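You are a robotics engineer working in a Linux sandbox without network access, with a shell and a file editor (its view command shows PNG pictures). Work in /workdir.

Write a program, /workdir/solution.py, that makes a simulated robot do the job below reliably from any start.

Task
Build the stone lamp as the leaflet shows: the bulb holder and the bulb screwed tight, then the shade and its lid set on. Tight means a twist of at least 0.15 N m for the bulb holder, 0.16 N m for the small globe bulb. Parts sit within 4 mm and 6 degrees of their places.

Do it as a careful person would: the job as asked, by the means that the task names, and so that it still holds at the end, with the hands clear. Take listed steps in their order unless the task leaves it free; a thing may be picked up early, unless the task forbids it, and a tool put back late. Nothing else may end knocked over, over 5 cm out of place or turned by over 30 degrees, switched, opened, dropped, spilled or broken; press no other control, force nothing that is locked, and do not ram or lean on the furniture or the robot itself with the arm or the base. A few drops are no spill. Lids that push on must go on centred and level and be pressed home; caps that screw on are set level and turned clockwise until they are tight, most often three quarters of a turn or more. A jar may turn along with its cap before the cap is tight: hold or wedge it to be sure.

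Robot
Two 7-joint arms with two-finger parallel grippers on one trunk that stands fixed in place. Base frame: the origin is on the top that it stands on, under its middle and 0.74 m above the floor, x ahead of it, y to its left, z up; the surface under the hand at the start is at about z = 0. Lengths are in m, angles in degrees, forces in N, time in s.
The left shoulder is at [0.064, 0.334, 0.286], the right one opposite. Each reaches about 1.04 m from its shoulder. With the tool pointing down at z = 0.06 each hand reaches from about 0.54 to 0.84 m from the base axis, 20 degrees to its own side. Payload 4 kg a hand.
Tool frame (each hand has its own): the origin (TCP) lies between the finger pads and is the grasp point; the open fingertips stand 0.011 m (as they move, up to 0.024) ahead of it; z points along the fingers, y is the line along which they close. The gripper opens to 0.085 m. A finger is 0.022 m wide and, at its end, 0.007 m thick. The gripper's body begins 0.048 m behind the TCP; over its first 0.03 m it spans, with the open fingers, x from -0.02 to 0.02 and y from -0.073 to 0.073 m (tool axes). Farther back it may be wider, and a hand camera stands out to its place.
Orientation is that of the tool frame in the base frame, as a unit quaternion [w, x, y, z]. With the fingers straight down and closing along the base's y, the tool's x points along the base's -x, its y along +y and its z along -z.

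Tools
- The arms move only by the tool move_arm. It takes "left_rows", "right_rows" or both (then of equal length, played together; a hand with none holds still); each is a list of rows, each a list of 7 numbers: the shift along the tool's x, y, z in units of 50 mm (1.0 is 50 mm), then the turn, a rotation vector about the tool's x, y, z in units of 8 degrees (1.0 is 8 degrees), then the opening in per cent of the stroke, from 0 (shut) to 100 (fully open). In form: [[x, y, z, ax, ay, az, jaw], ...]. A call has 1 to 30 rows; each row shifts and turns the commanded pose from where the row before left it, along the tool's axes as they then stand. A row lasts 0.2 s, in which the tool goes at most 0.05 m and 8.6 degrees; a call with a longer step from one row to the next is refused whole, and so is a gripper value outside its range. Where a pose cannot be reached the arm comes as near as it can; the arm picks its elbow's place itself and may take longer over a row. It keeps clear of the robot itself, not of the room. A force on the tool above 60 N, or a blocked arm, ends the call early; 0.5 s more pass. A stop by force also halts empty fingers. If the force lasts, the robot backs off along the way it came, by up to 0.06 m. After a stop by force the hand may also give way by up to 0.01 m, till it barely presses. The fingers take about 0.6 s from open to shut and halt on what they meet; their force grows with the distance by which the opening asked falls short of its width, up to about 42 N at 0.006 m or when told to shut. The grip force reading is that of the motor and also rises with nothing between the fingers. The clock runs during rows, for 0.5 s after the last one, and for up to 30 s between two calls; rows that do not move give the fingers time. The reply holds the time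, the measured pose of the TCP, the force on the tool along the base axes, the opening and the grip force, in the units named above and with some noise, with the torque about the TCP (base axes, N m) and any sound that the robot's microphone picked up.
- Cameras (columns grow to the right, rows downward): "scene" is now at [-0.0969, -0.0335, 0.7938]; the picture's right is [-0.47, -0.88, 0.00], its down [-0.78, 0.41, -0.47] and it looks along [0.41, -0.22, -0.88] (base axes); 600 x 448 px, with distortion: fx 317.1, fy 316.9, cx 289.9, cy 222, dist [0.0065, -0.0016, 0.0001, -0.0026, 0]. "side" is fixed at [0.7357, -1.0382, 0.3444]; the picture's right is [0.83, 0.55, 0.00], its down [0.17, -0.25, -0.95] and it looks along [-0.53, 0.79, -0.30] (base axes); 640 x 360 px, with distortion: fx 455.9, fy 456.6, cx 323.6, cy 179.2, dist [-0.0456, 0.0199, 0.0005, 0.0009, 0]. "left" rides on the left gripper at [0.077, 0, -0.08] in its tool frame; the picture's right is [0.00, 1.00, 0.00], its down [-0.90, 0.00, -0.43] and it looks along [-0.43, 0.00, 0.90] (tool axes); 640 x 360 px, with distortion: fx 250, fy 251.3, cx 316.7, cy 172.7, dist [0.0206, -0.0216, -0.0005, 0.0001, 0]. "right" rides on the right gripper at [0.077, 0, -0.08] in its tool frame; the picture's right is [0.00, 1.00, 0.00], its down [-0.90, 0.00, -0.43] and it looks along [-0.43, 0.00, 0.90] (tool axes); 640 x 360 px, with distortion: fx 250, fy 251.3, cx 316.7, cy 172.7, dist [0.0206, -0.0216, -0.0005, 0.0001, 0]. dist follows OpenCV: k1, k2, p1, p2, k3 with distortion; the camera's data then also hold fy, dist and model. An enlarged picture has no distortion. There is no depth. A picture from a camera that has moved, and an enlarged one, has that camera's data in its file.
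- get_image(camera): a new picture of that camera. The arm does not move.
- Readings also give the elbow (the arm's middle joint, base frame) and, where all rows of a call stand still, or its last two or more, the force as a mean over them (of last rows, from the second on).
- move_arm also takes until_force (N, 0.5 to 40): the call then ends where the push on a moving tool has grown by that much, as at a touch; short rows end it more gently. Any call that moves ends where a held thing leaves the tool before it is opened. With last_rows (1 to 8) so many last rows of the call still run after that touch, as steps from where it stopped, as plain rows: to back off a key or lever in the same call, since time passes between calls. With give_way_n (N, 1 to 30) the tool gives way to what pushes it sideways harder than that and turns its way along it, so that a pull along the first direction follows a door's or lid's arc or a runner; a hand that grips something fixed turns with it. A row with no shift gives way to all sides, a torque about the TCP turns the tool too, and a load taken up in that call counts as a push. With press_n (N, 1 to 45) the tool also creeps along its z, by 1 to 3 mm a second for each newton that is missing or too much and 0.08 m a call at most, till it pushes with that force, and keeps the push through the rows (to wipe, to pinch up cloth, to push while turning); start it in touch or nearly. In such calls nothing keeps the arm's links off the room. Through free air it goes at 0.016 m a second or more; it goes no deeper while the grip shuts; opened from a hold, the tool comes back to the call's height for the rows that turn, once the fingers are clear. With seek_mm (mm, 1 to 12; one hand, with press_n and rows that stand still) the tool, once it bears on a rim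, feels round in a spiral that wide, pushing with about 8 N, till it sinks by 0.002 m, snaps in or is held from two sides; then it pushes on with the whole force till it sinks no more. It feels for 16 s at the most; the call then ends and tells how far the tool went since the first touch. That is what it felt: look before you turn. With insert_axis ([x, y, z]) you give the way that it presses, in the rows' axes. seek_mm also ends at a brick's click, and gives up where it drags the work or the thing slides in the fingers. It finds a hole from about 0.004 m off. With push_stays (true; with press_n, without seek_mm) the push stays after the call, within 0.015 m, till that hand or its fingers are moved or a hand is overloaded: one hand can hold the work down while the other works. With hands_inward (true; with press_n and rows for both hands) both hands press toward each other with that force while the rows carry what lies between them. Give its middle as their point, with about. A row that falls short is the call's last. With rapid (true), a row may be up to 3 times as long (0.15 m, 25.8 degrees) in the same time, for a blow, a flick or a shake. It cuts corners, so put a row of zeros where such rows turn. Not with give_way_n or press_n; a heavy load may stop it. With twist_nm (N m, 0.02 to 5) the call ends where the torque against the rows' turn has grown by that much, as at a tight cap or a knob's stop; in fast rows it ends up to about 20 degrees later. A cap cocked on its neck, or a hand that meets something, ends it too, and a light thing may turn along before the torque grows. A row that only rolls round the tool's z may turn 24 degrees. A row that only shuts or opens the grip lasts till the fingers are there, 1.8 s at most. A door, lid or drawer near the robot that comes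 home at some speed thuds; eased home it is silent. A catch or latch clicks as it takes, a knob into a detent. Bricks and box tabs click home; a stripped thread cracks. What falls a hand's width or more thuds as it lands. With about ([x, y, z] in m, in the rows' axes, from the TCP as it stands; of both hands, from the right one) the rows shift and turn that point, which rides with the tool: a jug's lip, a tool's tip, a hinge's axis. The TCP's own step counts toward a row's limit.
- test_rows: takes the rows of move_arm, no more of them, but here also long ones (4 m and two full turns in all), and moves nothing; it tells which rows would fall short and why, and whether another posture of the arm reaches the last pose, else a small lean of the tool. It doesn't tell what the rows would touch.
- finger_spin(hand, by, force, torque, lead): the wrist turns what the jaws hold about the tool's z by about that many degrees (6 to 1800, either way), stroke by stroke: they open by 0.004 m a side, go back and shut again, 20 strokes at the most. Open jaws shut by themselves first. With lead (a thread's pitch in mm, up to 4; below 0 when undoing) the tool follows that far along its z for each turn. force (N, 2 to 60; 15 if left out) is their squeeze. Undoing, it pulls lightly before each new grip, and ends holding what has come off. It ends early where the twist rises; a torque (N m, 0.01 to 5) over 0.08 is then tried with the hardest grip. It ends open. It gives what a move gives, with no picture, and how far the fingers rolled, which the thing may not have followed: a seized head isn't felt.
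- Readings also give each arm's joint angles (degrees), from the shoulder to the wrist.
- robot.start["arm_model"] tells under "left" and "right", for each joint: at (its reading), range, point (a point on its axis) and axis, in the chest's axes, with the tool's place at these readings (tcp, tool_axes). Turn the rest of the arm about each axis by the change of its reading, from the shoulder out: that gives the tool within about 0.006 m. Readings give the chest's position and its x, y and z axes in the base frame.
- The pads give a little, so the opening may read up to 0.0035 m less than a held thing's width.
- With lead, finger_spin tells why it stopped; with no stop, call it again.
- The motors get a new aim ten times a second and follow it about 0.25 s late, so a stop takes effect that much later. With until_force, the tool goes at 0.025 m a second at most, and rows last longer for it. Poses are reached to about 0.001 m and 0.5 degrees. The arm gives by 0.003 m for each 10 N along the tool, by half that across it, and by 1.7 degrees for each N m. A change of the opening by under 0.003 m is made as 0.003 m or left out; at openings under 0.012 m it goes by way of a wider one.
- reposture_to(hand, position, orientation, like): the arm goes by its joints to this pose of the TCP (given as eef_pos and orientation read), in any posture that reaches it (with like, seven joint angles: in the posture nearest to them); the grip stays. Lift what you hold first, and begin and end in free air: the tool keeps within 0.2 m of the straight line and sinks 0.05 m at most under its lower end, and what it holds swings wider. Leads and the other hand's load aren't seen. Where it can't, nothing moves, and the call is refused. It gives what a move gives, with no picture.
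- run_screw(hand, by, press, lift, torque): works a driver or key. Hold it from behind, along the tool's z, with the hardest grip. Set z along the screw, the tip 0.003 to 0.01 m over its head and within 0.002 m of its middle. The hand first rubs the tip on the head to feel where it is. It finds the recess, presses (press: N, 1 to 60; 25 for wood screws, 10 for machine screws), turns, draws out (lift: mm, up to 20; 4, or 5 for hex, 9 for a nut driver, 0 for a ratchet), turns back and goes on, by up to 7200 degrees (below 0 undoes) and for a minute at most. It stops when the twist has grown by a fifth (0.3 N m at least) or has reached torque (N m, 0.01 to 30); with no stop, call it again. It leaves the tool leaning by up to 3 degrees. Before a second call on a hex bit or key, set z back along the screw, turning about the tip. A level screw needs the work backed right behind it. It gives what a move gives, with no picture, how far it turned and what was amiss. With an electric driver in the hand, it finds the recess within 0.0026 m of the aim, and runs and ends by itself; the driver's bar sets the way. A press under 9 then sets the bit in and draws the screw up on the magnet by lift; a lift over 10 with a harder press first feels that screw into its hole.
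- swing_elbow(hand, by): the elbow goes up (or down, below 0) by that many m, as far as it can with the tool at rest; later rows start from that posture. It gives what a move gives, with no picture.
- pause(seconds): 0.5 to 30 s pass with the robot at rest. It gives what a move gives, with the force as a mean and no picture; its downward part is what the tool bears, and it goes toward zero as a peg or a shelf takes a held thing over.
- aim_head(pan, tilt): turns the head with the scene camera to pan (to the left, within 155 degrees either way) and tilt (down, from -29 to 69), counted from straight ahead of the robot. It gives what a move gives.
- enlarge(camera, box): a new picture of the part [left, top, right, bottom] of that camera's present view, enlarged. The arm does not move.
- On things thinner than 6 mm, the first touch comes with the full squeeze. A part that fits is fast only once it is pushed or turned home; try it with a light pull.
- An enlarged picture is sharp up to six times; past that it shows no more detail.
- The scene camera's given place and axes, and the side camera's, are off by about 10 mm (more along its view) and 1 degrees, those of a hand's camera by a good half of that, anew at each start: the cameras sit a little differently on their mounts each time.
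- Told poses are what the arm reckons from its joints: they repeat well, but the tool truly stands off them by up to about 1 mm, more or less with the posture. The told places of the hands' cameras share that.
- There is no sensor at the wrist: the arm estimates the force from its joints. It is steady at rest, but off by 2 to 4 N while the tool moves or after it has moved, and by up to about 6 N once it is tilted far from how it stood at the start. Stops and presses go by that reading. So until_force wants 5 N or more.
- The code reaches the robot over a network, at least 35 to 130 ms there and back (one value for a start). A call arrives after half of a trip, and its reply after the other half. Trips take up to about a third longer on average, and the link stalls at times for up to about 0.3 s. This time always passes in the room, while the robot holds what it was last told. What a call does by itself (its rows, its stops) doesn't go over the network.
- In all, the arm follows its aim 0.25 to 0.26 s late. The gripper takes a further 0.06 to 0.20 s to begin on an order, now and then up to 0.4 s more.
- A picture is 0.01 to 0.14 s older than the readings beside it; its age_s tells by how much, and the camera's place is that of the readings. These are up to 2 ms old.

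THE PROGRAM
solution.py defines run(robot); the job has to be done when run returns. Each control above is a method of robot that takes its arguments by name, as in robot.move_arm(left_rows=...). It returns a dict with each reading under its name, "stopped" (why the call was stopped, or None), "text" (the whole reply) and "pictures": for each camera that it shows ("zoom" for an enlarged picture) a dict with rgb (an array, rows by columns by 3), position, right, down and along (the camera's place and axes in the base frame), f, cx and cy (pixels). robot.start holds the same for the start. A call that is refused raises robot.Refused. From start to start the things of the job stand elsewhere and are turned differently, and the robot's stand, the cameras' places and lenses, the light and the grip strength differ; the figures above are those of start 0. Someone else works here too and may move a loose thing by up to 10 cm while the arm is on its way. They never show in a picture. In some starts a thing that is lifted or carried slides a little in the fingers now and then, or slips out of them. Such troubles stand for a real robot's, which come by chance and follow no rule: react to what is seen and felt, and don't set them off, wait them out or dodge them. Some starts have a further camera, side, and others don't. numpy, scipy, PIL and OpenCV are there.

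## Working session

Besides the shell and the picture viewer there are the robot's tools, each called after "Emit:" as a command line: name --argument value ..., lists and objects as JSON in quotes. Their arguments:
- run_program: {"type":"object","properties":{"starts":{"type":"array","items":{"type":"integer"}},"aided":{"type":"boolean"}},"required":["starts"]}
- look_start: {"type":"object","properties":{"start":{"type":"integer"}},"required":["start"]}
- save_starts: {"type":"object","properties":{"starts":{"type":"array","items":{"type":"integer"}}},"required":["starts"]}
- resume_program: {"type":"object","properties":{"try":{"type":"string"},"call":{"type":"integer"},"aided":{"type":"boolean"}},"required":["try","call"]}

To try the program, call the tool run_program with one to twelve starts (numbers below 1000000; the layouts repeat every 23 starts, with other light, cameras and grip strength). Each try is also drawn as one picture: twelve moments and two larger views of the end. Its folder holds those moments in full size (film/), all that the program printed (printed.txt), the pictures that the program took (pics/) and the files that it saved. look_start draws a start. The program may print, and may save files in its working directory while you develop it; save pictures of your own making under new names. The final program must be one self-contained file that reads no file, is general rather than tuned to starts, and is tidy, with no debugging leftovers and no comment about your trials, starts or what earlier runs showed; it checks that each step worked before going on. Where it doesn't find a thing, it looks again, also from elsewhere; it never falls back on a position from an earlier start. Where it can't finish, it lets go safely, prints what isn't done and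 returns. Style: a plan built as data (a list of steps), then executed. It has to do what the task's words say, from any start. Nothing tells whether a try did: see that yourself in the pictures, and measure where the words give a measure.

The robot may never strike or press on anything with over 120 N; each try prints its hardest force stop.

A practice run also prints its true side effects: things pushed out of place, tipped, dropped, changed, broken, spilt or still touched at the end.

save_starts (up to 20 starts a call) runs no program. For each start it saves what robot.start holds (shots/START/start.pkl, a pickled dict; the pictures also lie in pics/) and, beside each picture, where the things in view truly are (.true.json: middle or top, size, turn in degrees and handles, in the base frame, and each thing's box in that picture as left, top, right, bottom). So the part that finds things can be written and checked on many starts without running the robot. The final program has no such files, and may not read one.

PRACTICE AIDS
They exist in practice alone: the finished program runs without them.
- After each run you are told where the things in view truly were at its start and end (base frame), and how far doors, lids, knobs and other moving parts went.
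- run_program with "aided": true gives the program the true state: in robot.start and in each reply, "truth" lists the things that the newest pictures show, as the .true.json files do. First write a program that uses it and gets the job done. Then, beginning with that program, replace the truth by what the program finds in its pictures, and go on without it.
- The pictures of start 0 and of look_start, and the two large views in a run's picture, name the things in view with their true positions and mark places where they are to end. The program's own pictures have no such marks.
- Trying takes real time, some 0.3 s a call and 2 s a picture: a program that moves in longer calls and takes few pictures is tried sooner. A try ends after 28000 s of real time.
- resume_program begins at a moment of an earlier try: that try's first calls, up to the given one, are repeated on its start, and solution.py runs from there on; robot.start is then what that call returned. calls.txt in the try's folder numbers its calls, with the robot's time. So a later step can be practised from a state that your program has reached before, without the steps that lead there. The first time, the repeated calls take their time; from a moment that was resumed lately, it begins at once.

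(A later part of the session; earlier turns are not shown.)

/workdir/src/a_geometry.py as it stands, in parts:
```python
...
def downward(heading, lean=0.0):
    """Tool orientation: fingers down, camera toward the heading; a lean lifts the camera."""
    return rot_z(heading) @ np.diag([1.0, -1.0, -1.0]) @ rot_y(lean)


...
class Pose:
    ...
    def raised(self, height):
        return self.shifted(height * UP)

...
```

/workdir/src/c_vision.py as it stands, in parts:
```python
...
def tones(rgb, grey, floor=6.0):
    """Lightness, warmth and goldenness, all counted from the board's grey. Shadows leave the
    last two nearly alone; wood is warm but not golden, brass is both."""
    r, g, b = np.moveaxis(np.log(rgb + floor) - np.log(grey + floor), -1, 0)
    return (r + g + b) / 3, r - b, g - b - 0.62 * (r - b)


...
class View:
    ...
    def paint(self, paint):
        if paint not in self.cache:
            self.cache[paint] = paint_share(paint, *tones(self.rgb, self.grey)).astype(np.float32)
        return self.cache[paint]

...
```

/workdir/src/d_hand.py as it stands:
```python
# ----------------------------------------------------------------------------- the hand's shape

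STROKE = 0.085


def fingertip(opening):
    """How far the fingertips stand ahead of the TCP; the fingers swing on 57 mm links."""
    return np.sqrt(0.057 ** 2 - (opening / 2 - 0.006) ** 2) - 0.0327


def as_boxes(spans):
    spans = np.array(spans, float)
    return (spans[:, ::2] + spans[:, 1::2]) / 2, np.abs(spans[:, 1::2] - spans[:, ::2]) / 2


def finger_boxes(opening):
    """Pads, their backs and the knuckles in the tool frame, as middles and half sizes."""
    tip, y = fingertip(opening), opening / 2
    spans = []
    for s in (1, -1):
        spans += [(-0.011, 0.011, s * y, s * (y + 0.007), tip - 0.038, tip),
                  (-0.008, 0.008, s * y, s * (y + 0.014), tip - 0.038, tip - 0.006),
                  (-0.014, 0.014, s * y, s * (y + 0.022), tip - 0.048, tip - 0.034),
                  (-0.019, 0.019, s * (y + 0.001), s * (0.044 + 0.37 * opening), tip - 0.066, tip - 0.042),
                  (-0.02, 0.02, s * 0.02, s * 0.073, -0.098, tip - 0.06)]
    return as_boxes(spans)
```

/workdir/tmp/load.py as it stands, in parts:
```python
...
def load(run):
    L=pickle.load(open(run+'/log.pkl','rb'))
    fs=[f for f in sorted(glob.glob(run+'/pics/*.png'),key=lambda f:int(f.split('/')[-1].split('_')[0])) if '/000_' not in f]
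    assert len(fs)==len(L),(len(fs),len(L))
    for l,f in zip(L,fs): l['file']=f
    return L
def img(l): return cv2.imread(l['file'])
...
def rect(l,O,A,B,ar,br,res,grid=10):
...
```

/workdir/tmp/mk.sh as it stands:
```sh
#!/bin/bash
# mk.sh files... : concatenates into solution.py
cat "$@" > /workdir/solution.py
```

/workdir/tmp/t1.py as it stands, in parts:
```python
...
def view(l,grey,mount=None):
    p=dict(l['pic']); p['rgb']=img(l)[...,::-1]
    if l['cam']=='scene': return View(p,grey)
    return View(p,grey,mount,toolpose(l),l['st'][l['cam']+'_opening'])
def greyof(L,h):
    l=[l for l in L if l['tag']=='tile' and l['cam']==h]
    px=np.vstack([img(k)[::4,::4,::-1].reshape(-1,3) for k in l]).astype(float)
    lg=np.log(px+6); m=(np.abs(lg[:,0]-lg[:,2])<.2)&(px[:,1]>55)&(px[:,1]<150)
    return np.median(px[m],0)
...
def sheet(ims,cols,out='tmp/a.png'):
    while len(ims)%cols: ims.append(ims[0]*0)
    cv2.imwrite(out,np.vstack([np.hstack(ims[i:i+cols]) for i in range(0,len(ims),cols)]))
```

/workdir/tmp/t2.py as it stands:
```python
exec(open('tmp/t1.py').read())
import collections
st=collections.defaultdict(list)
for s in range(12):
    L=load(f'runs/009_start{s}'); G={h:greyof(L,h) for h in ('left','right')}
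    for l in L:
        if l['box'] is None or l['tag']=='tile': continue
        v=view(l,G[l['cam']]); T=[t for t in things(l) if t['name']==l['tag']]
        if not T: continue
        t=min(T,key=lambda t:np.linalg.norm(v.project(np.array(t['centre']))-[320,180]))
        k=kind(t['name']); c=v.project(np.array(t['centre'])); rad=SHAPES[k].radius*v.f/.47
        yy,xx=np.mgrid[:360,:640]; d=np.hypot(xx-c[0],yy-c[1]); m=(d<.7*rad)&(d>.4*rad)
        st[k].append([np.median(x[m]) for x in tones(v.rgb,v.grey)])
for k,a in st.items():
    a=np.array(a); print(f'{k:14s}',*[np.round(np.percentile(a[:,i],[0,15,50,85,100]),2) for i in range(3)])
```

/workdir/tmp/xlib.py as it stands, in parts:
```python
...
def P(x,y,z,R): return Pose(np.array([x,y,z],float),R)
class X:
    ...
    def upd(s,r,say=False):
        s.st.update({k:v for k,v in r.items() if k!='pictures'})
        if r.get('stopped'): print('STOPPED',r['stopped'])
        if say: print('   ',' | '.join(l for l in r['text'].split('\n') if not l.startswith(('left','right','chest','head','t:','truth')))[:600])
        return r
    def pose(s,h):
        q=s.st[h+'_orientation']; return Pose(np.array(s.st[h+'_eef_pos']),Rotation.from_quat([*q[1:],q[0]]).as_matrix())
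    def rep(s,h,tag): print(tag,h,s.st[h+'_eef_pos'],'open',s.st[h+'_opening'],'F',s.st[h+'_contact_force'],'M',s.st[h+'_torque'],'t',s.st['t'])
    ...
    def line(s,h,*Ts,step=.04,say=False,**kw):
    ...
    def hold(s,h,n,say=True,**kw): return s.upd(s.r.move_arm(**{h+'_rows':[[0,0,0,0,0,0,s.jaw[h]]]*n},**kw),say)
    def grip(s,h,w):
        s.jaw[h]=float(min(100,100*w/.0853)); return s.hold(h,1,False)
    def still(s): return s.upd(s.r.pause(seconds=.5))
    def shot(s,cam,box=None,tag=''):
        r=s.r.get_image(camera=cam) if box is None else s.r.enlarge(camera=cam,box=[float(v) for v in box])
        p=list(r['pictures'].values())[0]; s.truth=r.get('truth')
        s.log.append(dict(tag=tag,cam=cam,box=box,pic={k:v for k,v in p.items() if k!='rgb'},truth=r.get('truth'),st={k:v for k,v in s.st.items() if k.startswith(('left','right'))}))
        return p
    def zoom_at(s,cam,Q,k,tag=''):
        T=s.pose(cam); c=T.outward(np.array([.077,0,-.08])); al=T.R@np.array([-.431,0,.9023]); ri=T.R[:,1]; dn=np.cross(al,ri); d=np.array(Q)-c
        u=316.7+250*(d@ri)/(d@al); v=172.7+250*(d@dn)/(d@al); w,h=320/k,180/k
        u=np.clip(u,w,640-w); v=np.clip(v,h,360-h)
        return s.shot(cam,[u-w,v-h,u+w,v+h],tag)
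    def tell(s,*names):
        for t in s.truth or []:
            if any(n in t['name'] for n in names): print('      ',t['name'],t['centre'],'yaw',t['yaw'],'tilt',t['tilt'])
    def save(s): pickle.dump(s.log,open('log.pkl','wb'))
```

Emit:
resume_program --try "014_start4" --call 40 --aided true

```text
start 4: the program ran to its end; ended at 327 s after 47 calls; force stops 0; side effects: none; picture: runs/015_start4/film.png
truly, at the start (base frame, m): green stone disc middle [0.34, 0.485, 0.019], turned -90.0 degrees; brass spacer middle [0.383, 0.149, 0.017], turned 126.0 degrees; red stone disc middle [0.372, 0.316, 0.019], turned -22.0 degrees; brass spacer middle [0.239, 0.19, 0.017], turned -103.0 degrees; blue stone disc middle [0.152, 0.463, 0.019], turned 34.0 degrees; brass spacer middle [0.338, 0.126, 0.017], turned 95.0 degrees; yellow stone disc middle [0.37, 0.637, 0.007], turned -138.0 degrees; brass spacer middle [0.409, 0.22, 0.017], turned 58.0 degrees; purple stone disc middle [0.386, 0.395, 0.019], turned -87.0 degrees; brass spacer middle [0.274, -0.117, 0.011], turned 146.0 degrees; white stone disc middle [0.26, 0.448, 0.019], turned -95.0 degrees; amber lamp shade middle [0.432, 0.037, 0.046], turned 63.0 degrees; brass shade lid middle [0.423, -0.094, 0.022], turned 21.0 degrees; bulb holder middle [0.211, 0.089, 0.03], turned -79.0 degrees; small globe bulb middle [0.22, -0.065, 0.044], turned -90.0 degrees; lamp leaflet middle [0.527, 0.47, 0.133], turned -90.0 degrees
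truly, at the end (base frame, m): green stone disc middle [0.34, 0.485, 0.019], turned -90.0 degrees; brass spacer middle [0.383, 0.149, 0.017], turned 126.0 degrees; red stone disc middle [0.372, 0.316, 0.019], turned -22.0 degrees; brass spacer middle [0.239, 0.19, 0.017], turned -103.0 degrees; blue stone disc middle [0.152, 0.463, 0.019], turned 34.0 degrees; brass spacer middle [0.338, 0.126, 0.017], turned 95.0 degrees; yellow stone disc middle [0.37, 0.637, 0.007], turned -138.0 degrees; brass spacer middle [0.409, 0.22, 0.017], turned 58.0 degrees; purple stone disc middle [0.386, 0.395, 0.019], turned -87.0 degrees; brass spacer middle [0.274, -0.117, 0.011], turned 145.0 degrees; white stone disc middle [0.26, 0.448, 0.019], turned -95.0 degrees; amber lamp shade middle [0.432, 0.037, 0.046], turned 63.0 degrees; brass shade lid middle [0.425, -0.094, 0.021], turned 21.0 degrees; bulb holder middle [0.242, 0.287, 0.182], turned -150.0 degrees; small globe bulb middle [0.242, 0.287, 0.213], turned -164.0 degrees; lamp base middle [0.242, 0.287, 0.092], turned -161.0 degrees
0.03
0 0.02 [('bulb ho', -76.0, 0.182), ('small g', -90.0, 0.213), ('lamp ba', -90.0, 0.092)]
0 58.2 0.09 [('bulb ho', -77.0, 0.182), ('small g', -91.0, 0.213), ('lamp ba', -90.0, 0.092)] None
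1 57.2 0.15 [('bulb ho', -77.0, 0.182), ('small g', -91.0, 0.213), ('lamp ba', -90.0, 0.092)] None
2 56.5 0.2 [('bulb ho', -78.0, 0.182), ('small g', -92.0, 0.213), ('lamp ba', -90.0, 0.092)] None
3 55.2 0.19 [('bulb ho', -79.0, 0.182), ('small g', -93.0, 0.213), ('lamp ba', -90.0, 0.092)] None
4 54.4 0.3 [('bulb ho', -79.0, 0.182), ('small g', -94.0, 0.213), ('lamp ba', -90.0, 0.092)] None
5 53.7 0.47 [('bulb ho', -79.0, 0.182), ('small g', -94.0, 0.213), ('lamp ba', -90.0, 0.092)] None
6 49.9 0.56 [('bulb ho', -81.0, 0.182), ('small g', -95.0, 0.213), ('lamp ba', -92.0, 0.092)] None
7 45.9 0.29 [('bulb ho', -84.0, 0.182), ('small g', -99.0, 0.213), ('lamp ba', -95.0, 0.092)] None
8 41.8 0.34 [('bulb ho', -88.0, 0.182), ('small g', -102.0, 0.213), ('lamp ba', -99.0, 0.092)] None
9 37.7 0.37 [('bulb ho', -91.0, 0.182), ('small g', -106.0, 0.213), ('lamp ba', -102.0, 0.092)] None
10 34.0 0.43 [('bulb ho', -94.0, 0.182), ('small g', -109.0, 0.213), ('lamp ba', -106.0, 0.092)] None
11 29.9 0.19 [('bulb ho', -98.0, 0.182), ('small g', -113.0, 0.213), ('lamp ba', -109.0, 0.092)] None
-0.11 [('bulb ho', -98.0, 0.182), ('small g', -113.0, 0.213), ('lamp ba', -109.0, 0.092)]
STOPPED the twist at the wrist rose to the torque asked for
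    fingers rolled: 1.0 | strokes: 2 | stopped: the twist at the wrist rose to the torque asked for
[('bulb ho', -103.0, 0.182), ('small g', -118.0, 0.213), ('lamp ba', -117.0, 0.092)]
    fingers rolled: 60.0 | strokes: 1
[('bulb ho', -150.0, 0.182), ('small g', -164.0, 0.213), ('lamp ba', -161.0, 0.092)]
['stopped', 'text', 't', 'chest position', 'chest axes', 'head pan, tilt', 'fingers rolled', 'strokes', 'truth', 'pictures']
```

```bash
cd /workdir && cat > tmp/x3.py <<'E'
def run(robot):
    x=X(robot)
    def yaws():
        x.shot('left'); a=[t['yaw'] for t in x.truth if 'holder' in t['name'] or 'base' in t['name']]; return a,a[0]-a[1]
    def mz():
        x.upd(robot.pause(seconds=.5)); return x.st['right_torque'][2]
    def steps(n,d):
        out=[]
        for i in range(n):
            r=x.upd(robot.move_arm(right_rows=[[0,0,0,0,0,d/8,x.jaw['right']]]))
            out.append(f"{Rotation.from_matrix(x.pose('right').R).as_euler('ZYX',degrees=True)[0]:.1f}:{mz()}:{yaws()[1]:.0f}")
        print(d,' '.join(out),yaws()[0])
    x.jaw['right']=48
    print('free'); steps(4,1); steps(4,-1)
    x.grip('right',0); print(mz(),yaws())
    steps(10,-1); steps(10,1); steps(6,1)
    x.grip('right',.042); print('open',mz(),yaws()); steps(2,-1); x.grip('right',0); print(mz(),yaws())
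    steps(10,-1); steps(3,-5); steps(3,5); steps(12,1)
E
tmp/mk.sh src/a_geometry.py src/d_hand.py tmp/xlib.py tmp/x3.py
```

```text
(no output)
```

Emit:
resume_program --try "011_start0" --call 19 --aided true

```text
start 0: the program ran to its end; ended at 292 s after 211 calls; force stops 0; side effects: lamp holder is still touched; picture: runs/016_start0/film.png
truly, at the start (base frame, m): green stone disc middle [0.409, -0.009, 0.019], turned -180.0 degrees; brass spacer middle [0.458, -0.504, 0.017], turned -87.0 degrees; red stone disc middle [0.304, 0.035, 0.019], turned -160.0 degrees; brass spacer middle [0.417, -0.529, 0.017], turned 83.0 degrees; blue stone disc middle [0.28, -0.363, 0.019], turned -167.0 degrees; brass spacer middle [0.501, -0.466, 0.017], turned -122.0 degrees; yellow stone disc middle [0.322, 0.14, 0.007], turned -10.0 degrees; brass spacer middle [0.398, -0.421, 0.017], turned 121.0 degrees; purple stone disc middle [0.475, -0.084, 0.019], turned -130.0 degrees; brass spacer middle [0.358, -0.632, 0.005], turned 119.0 degrees; white stone disc middle [0.239, -0.046, 0.014], turned 131.0 degrees; amber lamp shade middle [0.375, -0.344, 0.051], turned 177.0 degrees; brass shade lid middle [0.503, -0.595, 0.026], turned -30.0 degrees; bulb holder middle [0.302, -0.454, 0.03], turned 170.0 degrees; small globe bulb middle [0.431, -0.6, 0.025], turned -3.0 degrees; lamp leaflet middle [0.627, -0.03, 0.133], turned -90.0 degrees
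truly, at the end (base frame, m): green stone disc middle [0.409, -0.009, 0.019], turned -180.0 degrees; brass spacer middle [0.458, -0.504, 0.017], turned -87.0 degrees; red stone disc middle [0.304, 0.035, 0.019], turned -160.0 degrees; brass spacer middle [0.417, -0.529, 0.017], turned 83.0 degrees; blue stone disc middle [0.28, -0.363, 0.019], turned -167.0 degrees; brass spacer middle [0.501, -0.466, 0.017], turned -122.0 degrees; yellow stone disc middle [0.322, 0.14, 0.007], turned -10.0 degrees; brass spacer middle [0.398, -0.421, 0.017], turned 121.0 degrees; purple stone disc middle [0.475, -0.084, 0.019], turned -130.0 degrees; brass spacer middle [0.358, -0.632, 0.005], turned 119.0 degrees; white stone disc middle [0.238, -0.046, 0.014], turned 131.0 degrees; amber lamp shade middle [0.375, -0.344, 0.051], turned 177.0 degrees; brass shade lid middle [0.503, -0.595, 0.026], turned -30.0 degrees; bulb holder middle [0.344, -0.215, 0.182], turned 166.0 degrees; small globe bulb middle [0.431, -0.6, 0.025], turned -3.0 degrees; lamp base middle [0.344, -0.215, 0.092], turned -94.0 degrees
free
1 -8.1:-0.03:262 -9.2:0.02:262 -10.2:0.03:262 -11.1:0.07:262 [170.0, -92.0]
-1 -10.2:0.04:262 -9.1:-0.04:262 -8.1:-0.05:262 -7.1:-0.02:262 [170.0, -92.0]
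0.02 ([170.0, -92.0], 262.0)
-1 -6.5:-0.21:262 -5.6:-0.19:263 -4.4:-0.17:264 -3.6:-0.14:265 -2.3:-0.09:266 -1.6:-0.08:267 -0.2:-0.15:268 0.5:-0.12:269 1.5:-0.14:270 2.5:-0.1:271 [179.0, -92.0]
1 2.4:0.2:271 1.0:0.27:270 0.3:0.22:269 -0.7:0.24:268 -1.9:0.19:267 -2.7:0.29:266 -3.8:0.25:265 -4.8:0.21:264 -5.5:0.11:263 -6.7:0.0:262 [170.0, -92.0]
1 -7.9:0.12:261 -8.5:0.29:260 -9.3:0.61:260 -10.2:0.68:260 -10.9:0.67:260 -12.1:0.61:260 [167.0, -93.0]
open 0.12 ([167.0, -93.0], 260.0)
-1 -12.2:0.05:260 -11.0:0.11:260 [167.0, -93.0]
0.11 ([167.0, -93.0], 260.0)
-1 -10.4:-0.1:260 -9.6:-0.17:261 -8.5:-0.11:262 -7.6:-0.09:263 -6.3:-0.06:264 -5.5:0.0:265 -4.2:-0.01:266 -3.5:-0.04:267 -2.3:-0.05:268 -1.5:-0.06:269 [176.0, -93.0]
-5 3.6:-0.04:-86 8.6:-0.05:-81 13.6:0.14:-76 [-169.0, -93.0]
5 9.2:0.16:-80 4.1:0.14:-86 -0.8:0.19:270 [177.0, -93.0]
1 -1.6:0.23:269 -3.0:0.1:267 -3.7:0.11:267 -5.0:0.1:265 -5.7:0.21:265 -6.9:0.25:264 -7.6:0.23:263 -8.9:0.27:262 -9.8:0.32:261 -10.4:0.24:260 -11.2:0.58:260 -12.3:0.52:260 [166.0, -94.0]
```

```bash
cd /workdir && cat > tmp/x3.py <<'E'
def run(robot):
    x=X(robot); rod=np.array([.345,-.215,.172]); H='right'; D=downward(0); x.jaw[H]=48
    def see(tag,dz=.03,k=3): x.zoom_at('left',rod+[0,0,dz],k,tag); x.tell('shade')
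    x.line(H,x.pose(H).raised(.08))
    def carry(xy,z,w,base,top,clear,R,off):
        g=P(*xy,z,R); x.line(H,Pose(np.array([*xy,.3]),R)); x.grip(H,w); x.line(H,g.raised(.04)); x.line(H,g,step=.01); x.grip(H,0); x.rep(H,'grip')
        o=P(rod[0]+off,rod[1],top+z-base,R)
        x.line(H,Pose(np.array([*xy,o.p[2]+clear]),R),o.raised(clear),o.raised(.006)); x.line(H,o.raised(.005)); x.still(); see('above')
        x.line(H,o.raised(-.03),step=.003,until_force=7); x.rep(H,'down'); see('down')
        x.hold(H,10,press_n=8,seek_mm=4); x.rep(H,'seek'); see('seek')
        x.grip(H,w); x.line(H,x.pose(H).raised(.06)); see('free')
    carry((.375,-.344),.09-.012,.08,.012,.175,.04,D,.0025)
    carry((.503,-.595),.012+.0175+fingertip(.016),.04,.012,.245,.03,D,-.0025)
    x.save()
E
tmp/mk.sh src/a_geometry.py src/d_hand.py tmp/xlib.py tmp/x3.py
```

```text
(no output)
```

Emit:
resume_program --try "011_start0" --call 19 --aided true

```text
start 0: the program ran to its end; ended at 223 s after 33 calls; force stops 0; side effects: none; picture: runs/017_start0/film.png
truly, at the start (base frame, m): green stone disc middle [0.409, -0.009, 0.019], turned -180.0 degrees; brass spacer middle [0.458, -0.504, 0.017], turned -87.0 degrees; red stone disc middle [0.304, 0.035, 0.019], turned -160.0 degrees; brass spacer middle [0.417, -0.529, 0.017], turned 83.0 degrees; blue stone disc middle [0.28, -0.363, 0.019], turned -167.0 degrees; brass spacer middle [0.501, -0.466, 0.017], turned -122.0 degrees; yellow stone disc middle [0.322, 0.14, 0.007], turned -10.0 degrees; brass spacer middle [0.398, -0.421, 0.017], turned 121.0 degrees; purple stone disc middle [0.475, -0.084, 0.019], turned -130.0 degrees; brass spacer middle [0.358, -0.632, 0.005], turned 119.0 degrees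; white stone disc middle [0.239, -0.046, 0.014], turned 131.0 degrees; amber lamp shade middle [0.375, -0.344, 0.051], turned 177.0 degrees; brass shade lid middle [0.503, -0.595, 0.026], turned -30.0 degrees; bulb holder middle [0.302, -0.454, 0.03], turned 170.0 degrees; small globe bulb middle [0.431, -0.6, 0.025], turned -3.0 degrees; lamp leaflet middle [0.627, -0.03, 0.133], turned -90.0 degrees
truly, at the end (base frame, m): green stone disc middle [0.409, -0.009, 0.019], turned -180.0 degrees; brass spacer middle [0.458, -0.504, 0.017], turned -87.0 degrees; red stone disc middle [0.304, 0.035, 0.019], turned -160.0 degrees; brass spacer middle [0.417, -0.529, 0.017], turned 83.0 degrees; blue stone disc middle [0.28, -0.363, 0.019], turned -167.0 degrees; brass spacer middle [0.501, -0.466, 0.017], turned -122.0 degrees; yellow stone disc middle [0.322, 0.14, 0.007], turned -10.0 degrees; brass spacer middle [0.398, -0.421, 0.017], turned 121.0 degrees; purple stone disc middle [0.475, -0.084, 0.019], turned -130.0 degrees; brass spacer middle [0.358, -0.632, 0.005], turned 119.0 degrees; white stone disc middle [0.239, -0.046, 0.014], turned 131.0 degrees; amber lamp shade middle [0.345, -0.216, 0.206], turned -178.0 degrees; brass shade lid middle [0.344, -0.217, 0.252], turned -24.0 degrees; bulb holder middle [0.345, -0.215, 0.182], turned 170.0 degrees; small globe bulb middle [0.431, -0.6, 0.025], turned -3.0 degrees; lamp base middle [0.345, -0.215, 0.092], turned -92.0 degrees
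grip right [0.3747, -0.3437, 0.0782] open 0.058 F [-0.3, 0.7, 0.3] M [-0.07, 0.22, -0.03] t 172.2
       amber lamp shade [0.349, -0.216, 0.219] yaw 177.0 tilt 0
       brass shade lid [0.503, -0.595, 0.026] yaw -30.0 tilt 0
STOPPED stopped in row 4 (right hand): the force on the tool changed by as much as was asked; the commanded pose now lies on the row's line, as far along as the tool got
down right [0.3481, -0.2161, 0.2415] open 0.058 F [0.2, -2.0, 1.0] M [0.3, 0.13, -0.05] t 178.2
       amber lamp shade [0.349, -0.217, 0.215] yaw 177.0 tilt 0
       brass shade lid [0.503, -0.595, 0.026] yaw -30.0 tilt 0
STOPPED stopped in row 10 (right hand): it sank and bears again, or is held from two sides; the commanded pose is now the measured one
    the right tool went since the first touch: [-0.0048, 0.0008, -0.0088] | stopped in row 10 (right hand): it sank and bears again, or is held from two sides; the commanded pose is now the measured one
seek right [0.3436, -0.2154, 0.2327] open 0.058 F [-0.2, -0.1, 0.6] M [-0.07, 0.09, 0.14] t 183.3
       amber lamp shade [0.345, -0.216, 0.206] yaw 177.0 tilt 0
       brass shade lid [0.503, -0.595, 0.026] yaw -30.0 tilt 0
       amber lamp shade [0.345, -0.216, 0.206] yaw 177.0 tilt 0
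       brass shade lid [0.503, -0.595, 0.026] yaw -30.0 tilt 0
grip right [0.5033, -0.5956, 0.0541] open 0.0159 F [0.3, -0.9, 0.2] M [0.13, 0.21, 0.04] t 195.2
       amber lamp shade [0.345, -0.216, 0.206] yaw 177.0 tilt 0
       brass shade lid [0.344, -0.216, 0.264] yaw -30.0 tilt 1
STOPPED stopped in row 7 (right hand): the force on the tool changed by as much as was asked; the commanded pose now lies on the row's line, as far along as the tool got
down right [0.3437, -0.2154, 0.2793] open 0.0159 F [0.1, -0.2, -0.3] M [0.09, 0.04, 0.05] t 203.4
       amber lamp shade [0.345, -0.216, 0.206] yaw 177.0 tilt 0
       brass shade lid [0.345, -0.216, 0.252] yaw -30.0 tilt 0
    the right tool went since the first touch: [-0.0002, -0.0007, -0.0014]
seek right [0.3435, -0.2162, 0.2777] open 0.0159 F [0.4, -0.2, 8.3] M [0.07, -0.02, 0.03] t 220.6
       amber lamp shade [0.345, -0.216, 0.206] yaw -178.0 tilt 0
       brass shade lid [0.344, -0.217, 0.252] yaw -24.0 tilt 0
       amber lamp shade [0.345, -0.216, 0.206] yaw -178.0 tilt 0
       brass shade lid [0.344, -0.217, 0.252] yaw -24.0 tilt 0
```

```bash
cd /workdir
sed -i 's/np.mgrid\[:360,:640\]/np.mgrid[:v.rgb.shape[0],:v.rgb.shape[1]]/' tmp/t2.py && python tmp/t2.py
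```

```text
green stone    [-0.67 -0.53 -0.37 -0.25 -0.12] [-0.25 -0.21 -0.13 -0.07 -0.03] [0.34 0.43 0.47 0.54 0.56]
red stone      [-0.84 -0.63 -0.44 -0.32 -0.23] [0.94 0.98 1.19 1.29 1.39] [-0.52 -0.47 -0.4  -0.35 -0.33]
yellow stone   [-0.58 -0.29 -0.05  0.07  0.21] [1.04 1.09 1.22 1.66 1.76] [0.15 0.2  0.23 0.35 0.38]
purple stone   [-0.41 -0.28 -0.15  0.    0.06] [-0.3  -0.25 -0.21 -0.19 -0.  ] [-0.58 -0.55 -0.43 -0.35 -0.04]
white stone    [-0.17 -0.06  0.29  0.62  0.71] [0.08 0.08 0.1  0.25 0.33] [-0.02 -0.01  0.01  0.01  0.02]
spacer         [-1.19 -0.67 -0.33 -0.06  0.42] [-0.    0.25  0.91  1.    1.28] [-0.01  0.01  0.1   0.11  0.13]
blue stone     [-0.5  -0.42 -0.21 -0.05  0.12] [-0.98 -0.82 -0.76 -0.66 -0.53] [-0.01 -0.    0.01  0.03  0.06]
shade          [-2.32 -2.03 -1.7  -1.13 -1.  ] [0.64 0.77 1.21 1.52 1.64] [-0.17 -0.13 -0.09 -0.06  0.  ]
lid            [-0.84 -0.38 -0.26 -0.08  0.  ] [0.97 0.98 1.02 1.08 1.24] [0.11 0.12 0.13 0.13 0.14]
holder         [-0.49 -0.31 -0.07  0.11  0.23] [0.52 0.78 0.93 0.99 1.08] [0.07 0.1  0.13 0.14 0.15]
bulb           [0.09 0.2  0.53 0.72 0.77] [0.06 0.07 0.09 0.15 0.35] [-0.01  0.    0.01  0.01  0.02]
```

```bash
cd /workdir && cat > tmp/t3.py <<'E'
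exec(open('tmp/t1.py').read())
COL={'brass':(0,200,255),'amber':(0,80,200),'green':(0,255,0),'red':(0,0,255),'blue':(255,80,0),'purple':(255,0,200),'white':(255,255,255)}
ims=[]
for s in map(int,sys.argv[2:]):
    L=load(f'runs/009_start{s}'); G={h:greyof(L,h) for h in ('left','right')}
    T=[l for l in L if l['tag']==sys.argv[1]]
    for l in ([T[1]] if sys.argv[1]=='over' else [T[5]]):
        v=view(l,G[l['cam']]); m=np.zeros((*v.rgb.shape[:2],3))
        for k,c in COL.items(): m+=v.paint(k)[...,None]*np.array(c)
        ims+=[cv2.resize(img(l),(480,270),interpolation=cv2.INTER_AREA),cv2.resize(np.clip(m,0,255).astype('u1'),(480,270),interpolation=cv2.INTER_AREA)]
sheet(ims,4)
E
python tmp/t3.py over 0 1 2 3 4 5 6 7
```

```text
(no output)
```

View /workdir/tmp/a.png

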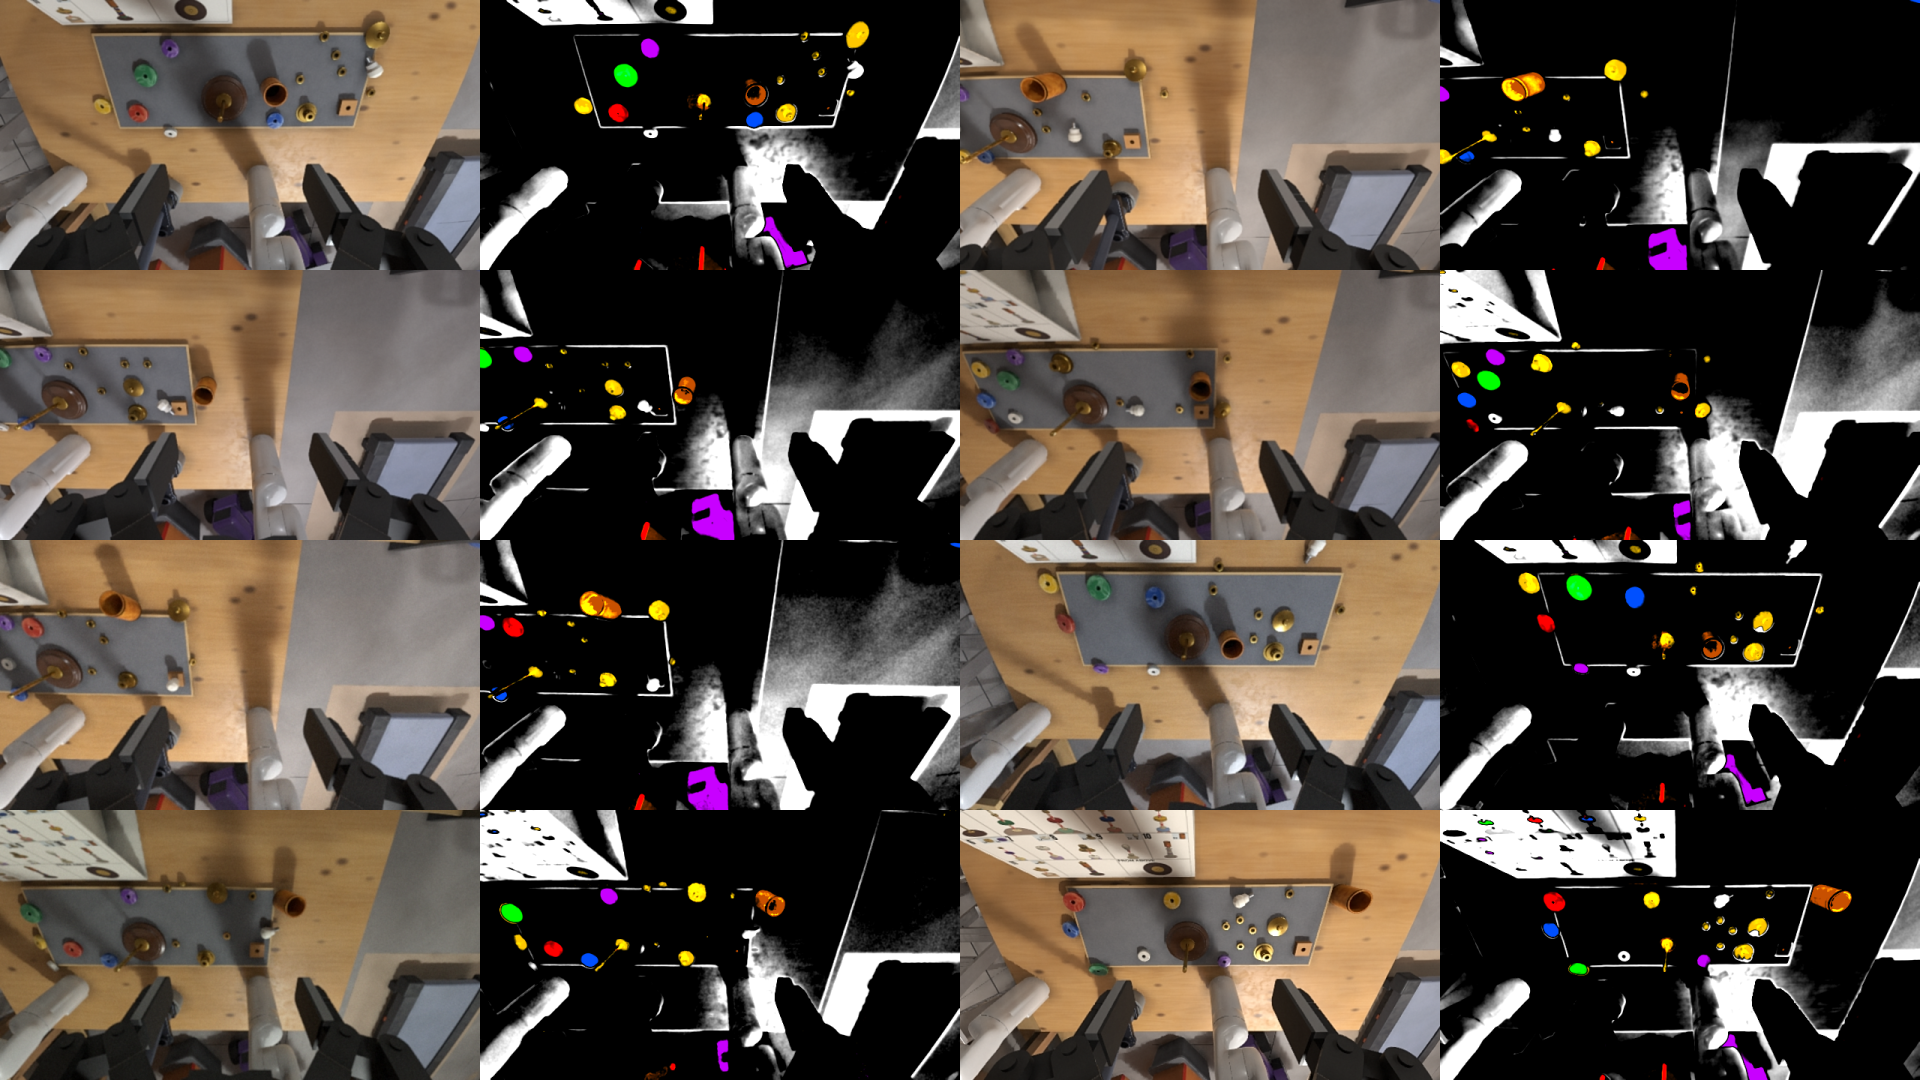

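```bash
cd /workdir && cat > tmp/t4.py <<'E'
import sys; sys.path.insert(0,'tmp')
from load import *
L=load('runs/008_start0')
print([(l['tag'],l['cam']) for l in L])
b=[l for l in L if l['tag']=='base'][0]; r=[l for l in L if l['tag']=='rodtop'][0]
def side(l,O,ar,br,res,grid):
    d=np.array(O)-l['pic']['position']; d[2]=0; d/=np.linalg.norm(d); print(l['pic']['position'])
    return rect(l,O,[d[1],-d[0],0],[0,0,1],ar,br,res,grid)
a=side(b,[.345,-.215,.012],(-75,75),(-25,50),.125,10)
c=side(r,[.345,-.215,.172],(-12,12),(-24,6),.05,2)
cv2.imwrite('tmp/a.png',np.hstack([a,c]))
E
python tmp/t4.py
```

```text
[('spacer_above', 'right'), ('spacer_held', 'right'), ('spacer_side', 'left'), ('spacer_under', 'left'), ('bulb_above', 'right'), ('bulb_top', 'right'), ('rodtop', 'left'), ('base', 'left'), ('', 'left'), ('disc', 'left'), ('red_above', 'left'), ('red_top', 'left')]
[0.3899 0.0356 0.0638]
[ 0.3462 -0.0637  0.1712]
```

View /workdir/tmp/a.png

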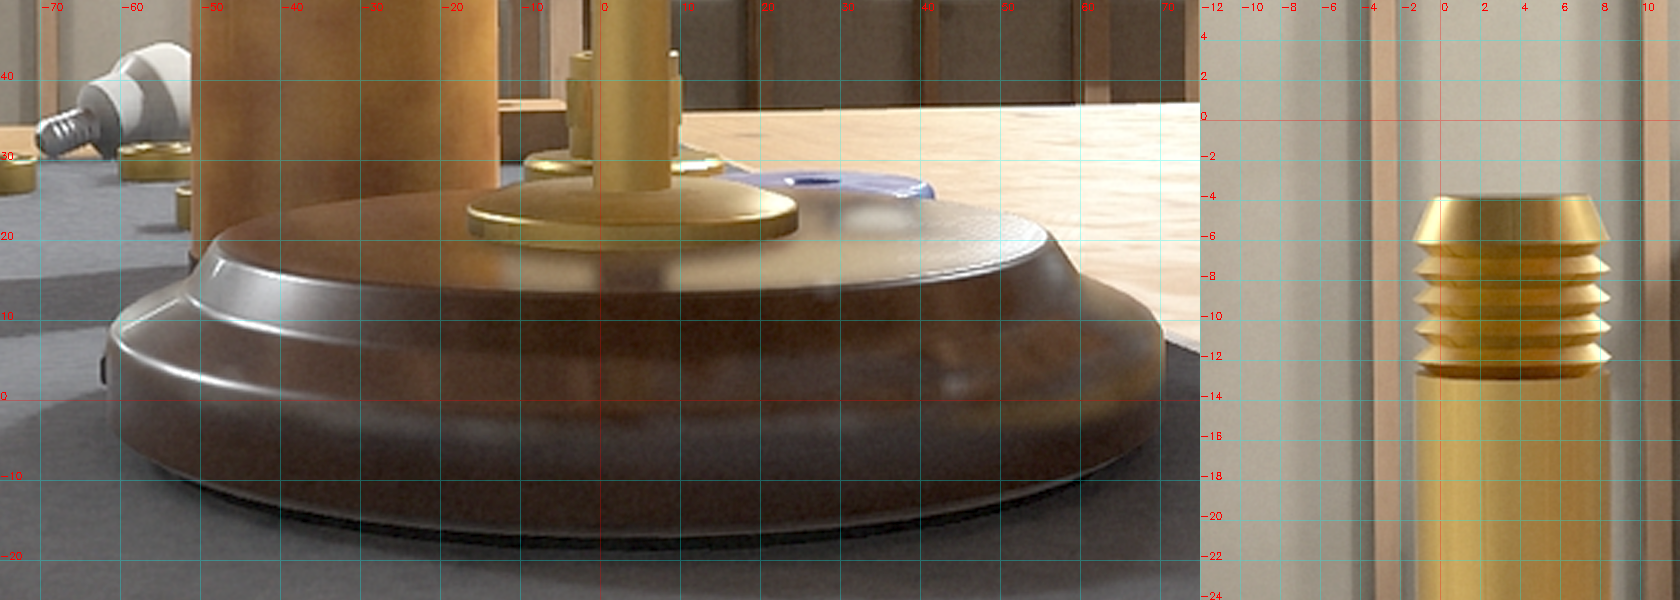

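```bash
cd /workdir && cat > tmp/t5.py <<'E'
exec(open('tmp/t1.py').read())
ims=[]
for name in ('white stone disc','small globe bulb'):
  for s in range(12):
    L=load(f'runs/009_start{s}'); l=[l for l in L if l['tag']==name]
    if not l: continue
    l=l[0]; v=view(l,greyof(L,l['cam'])); a=cv2.resize(img(l),(640,360))[:,140:500]
    li,wa,go=tones(v.rgb,v.grey); w=cv2.resize(cv2.GaussianBlur(wa,(0,0),2),(640,360))[:,140:500]
    ims.append(cv2.resize(a,(200,200),interpolation=cv2.INTER_AREA)); ims.append(cv2.applyColorMap(cv2.resize(np.clip((w+.1)/.6*255,0,255).astype('u1'),(200,200)),cv2.COLORMAP_TURBO))
sheet(ims,8)
E
python tmp/t5.py
```

```text
(no output)
```

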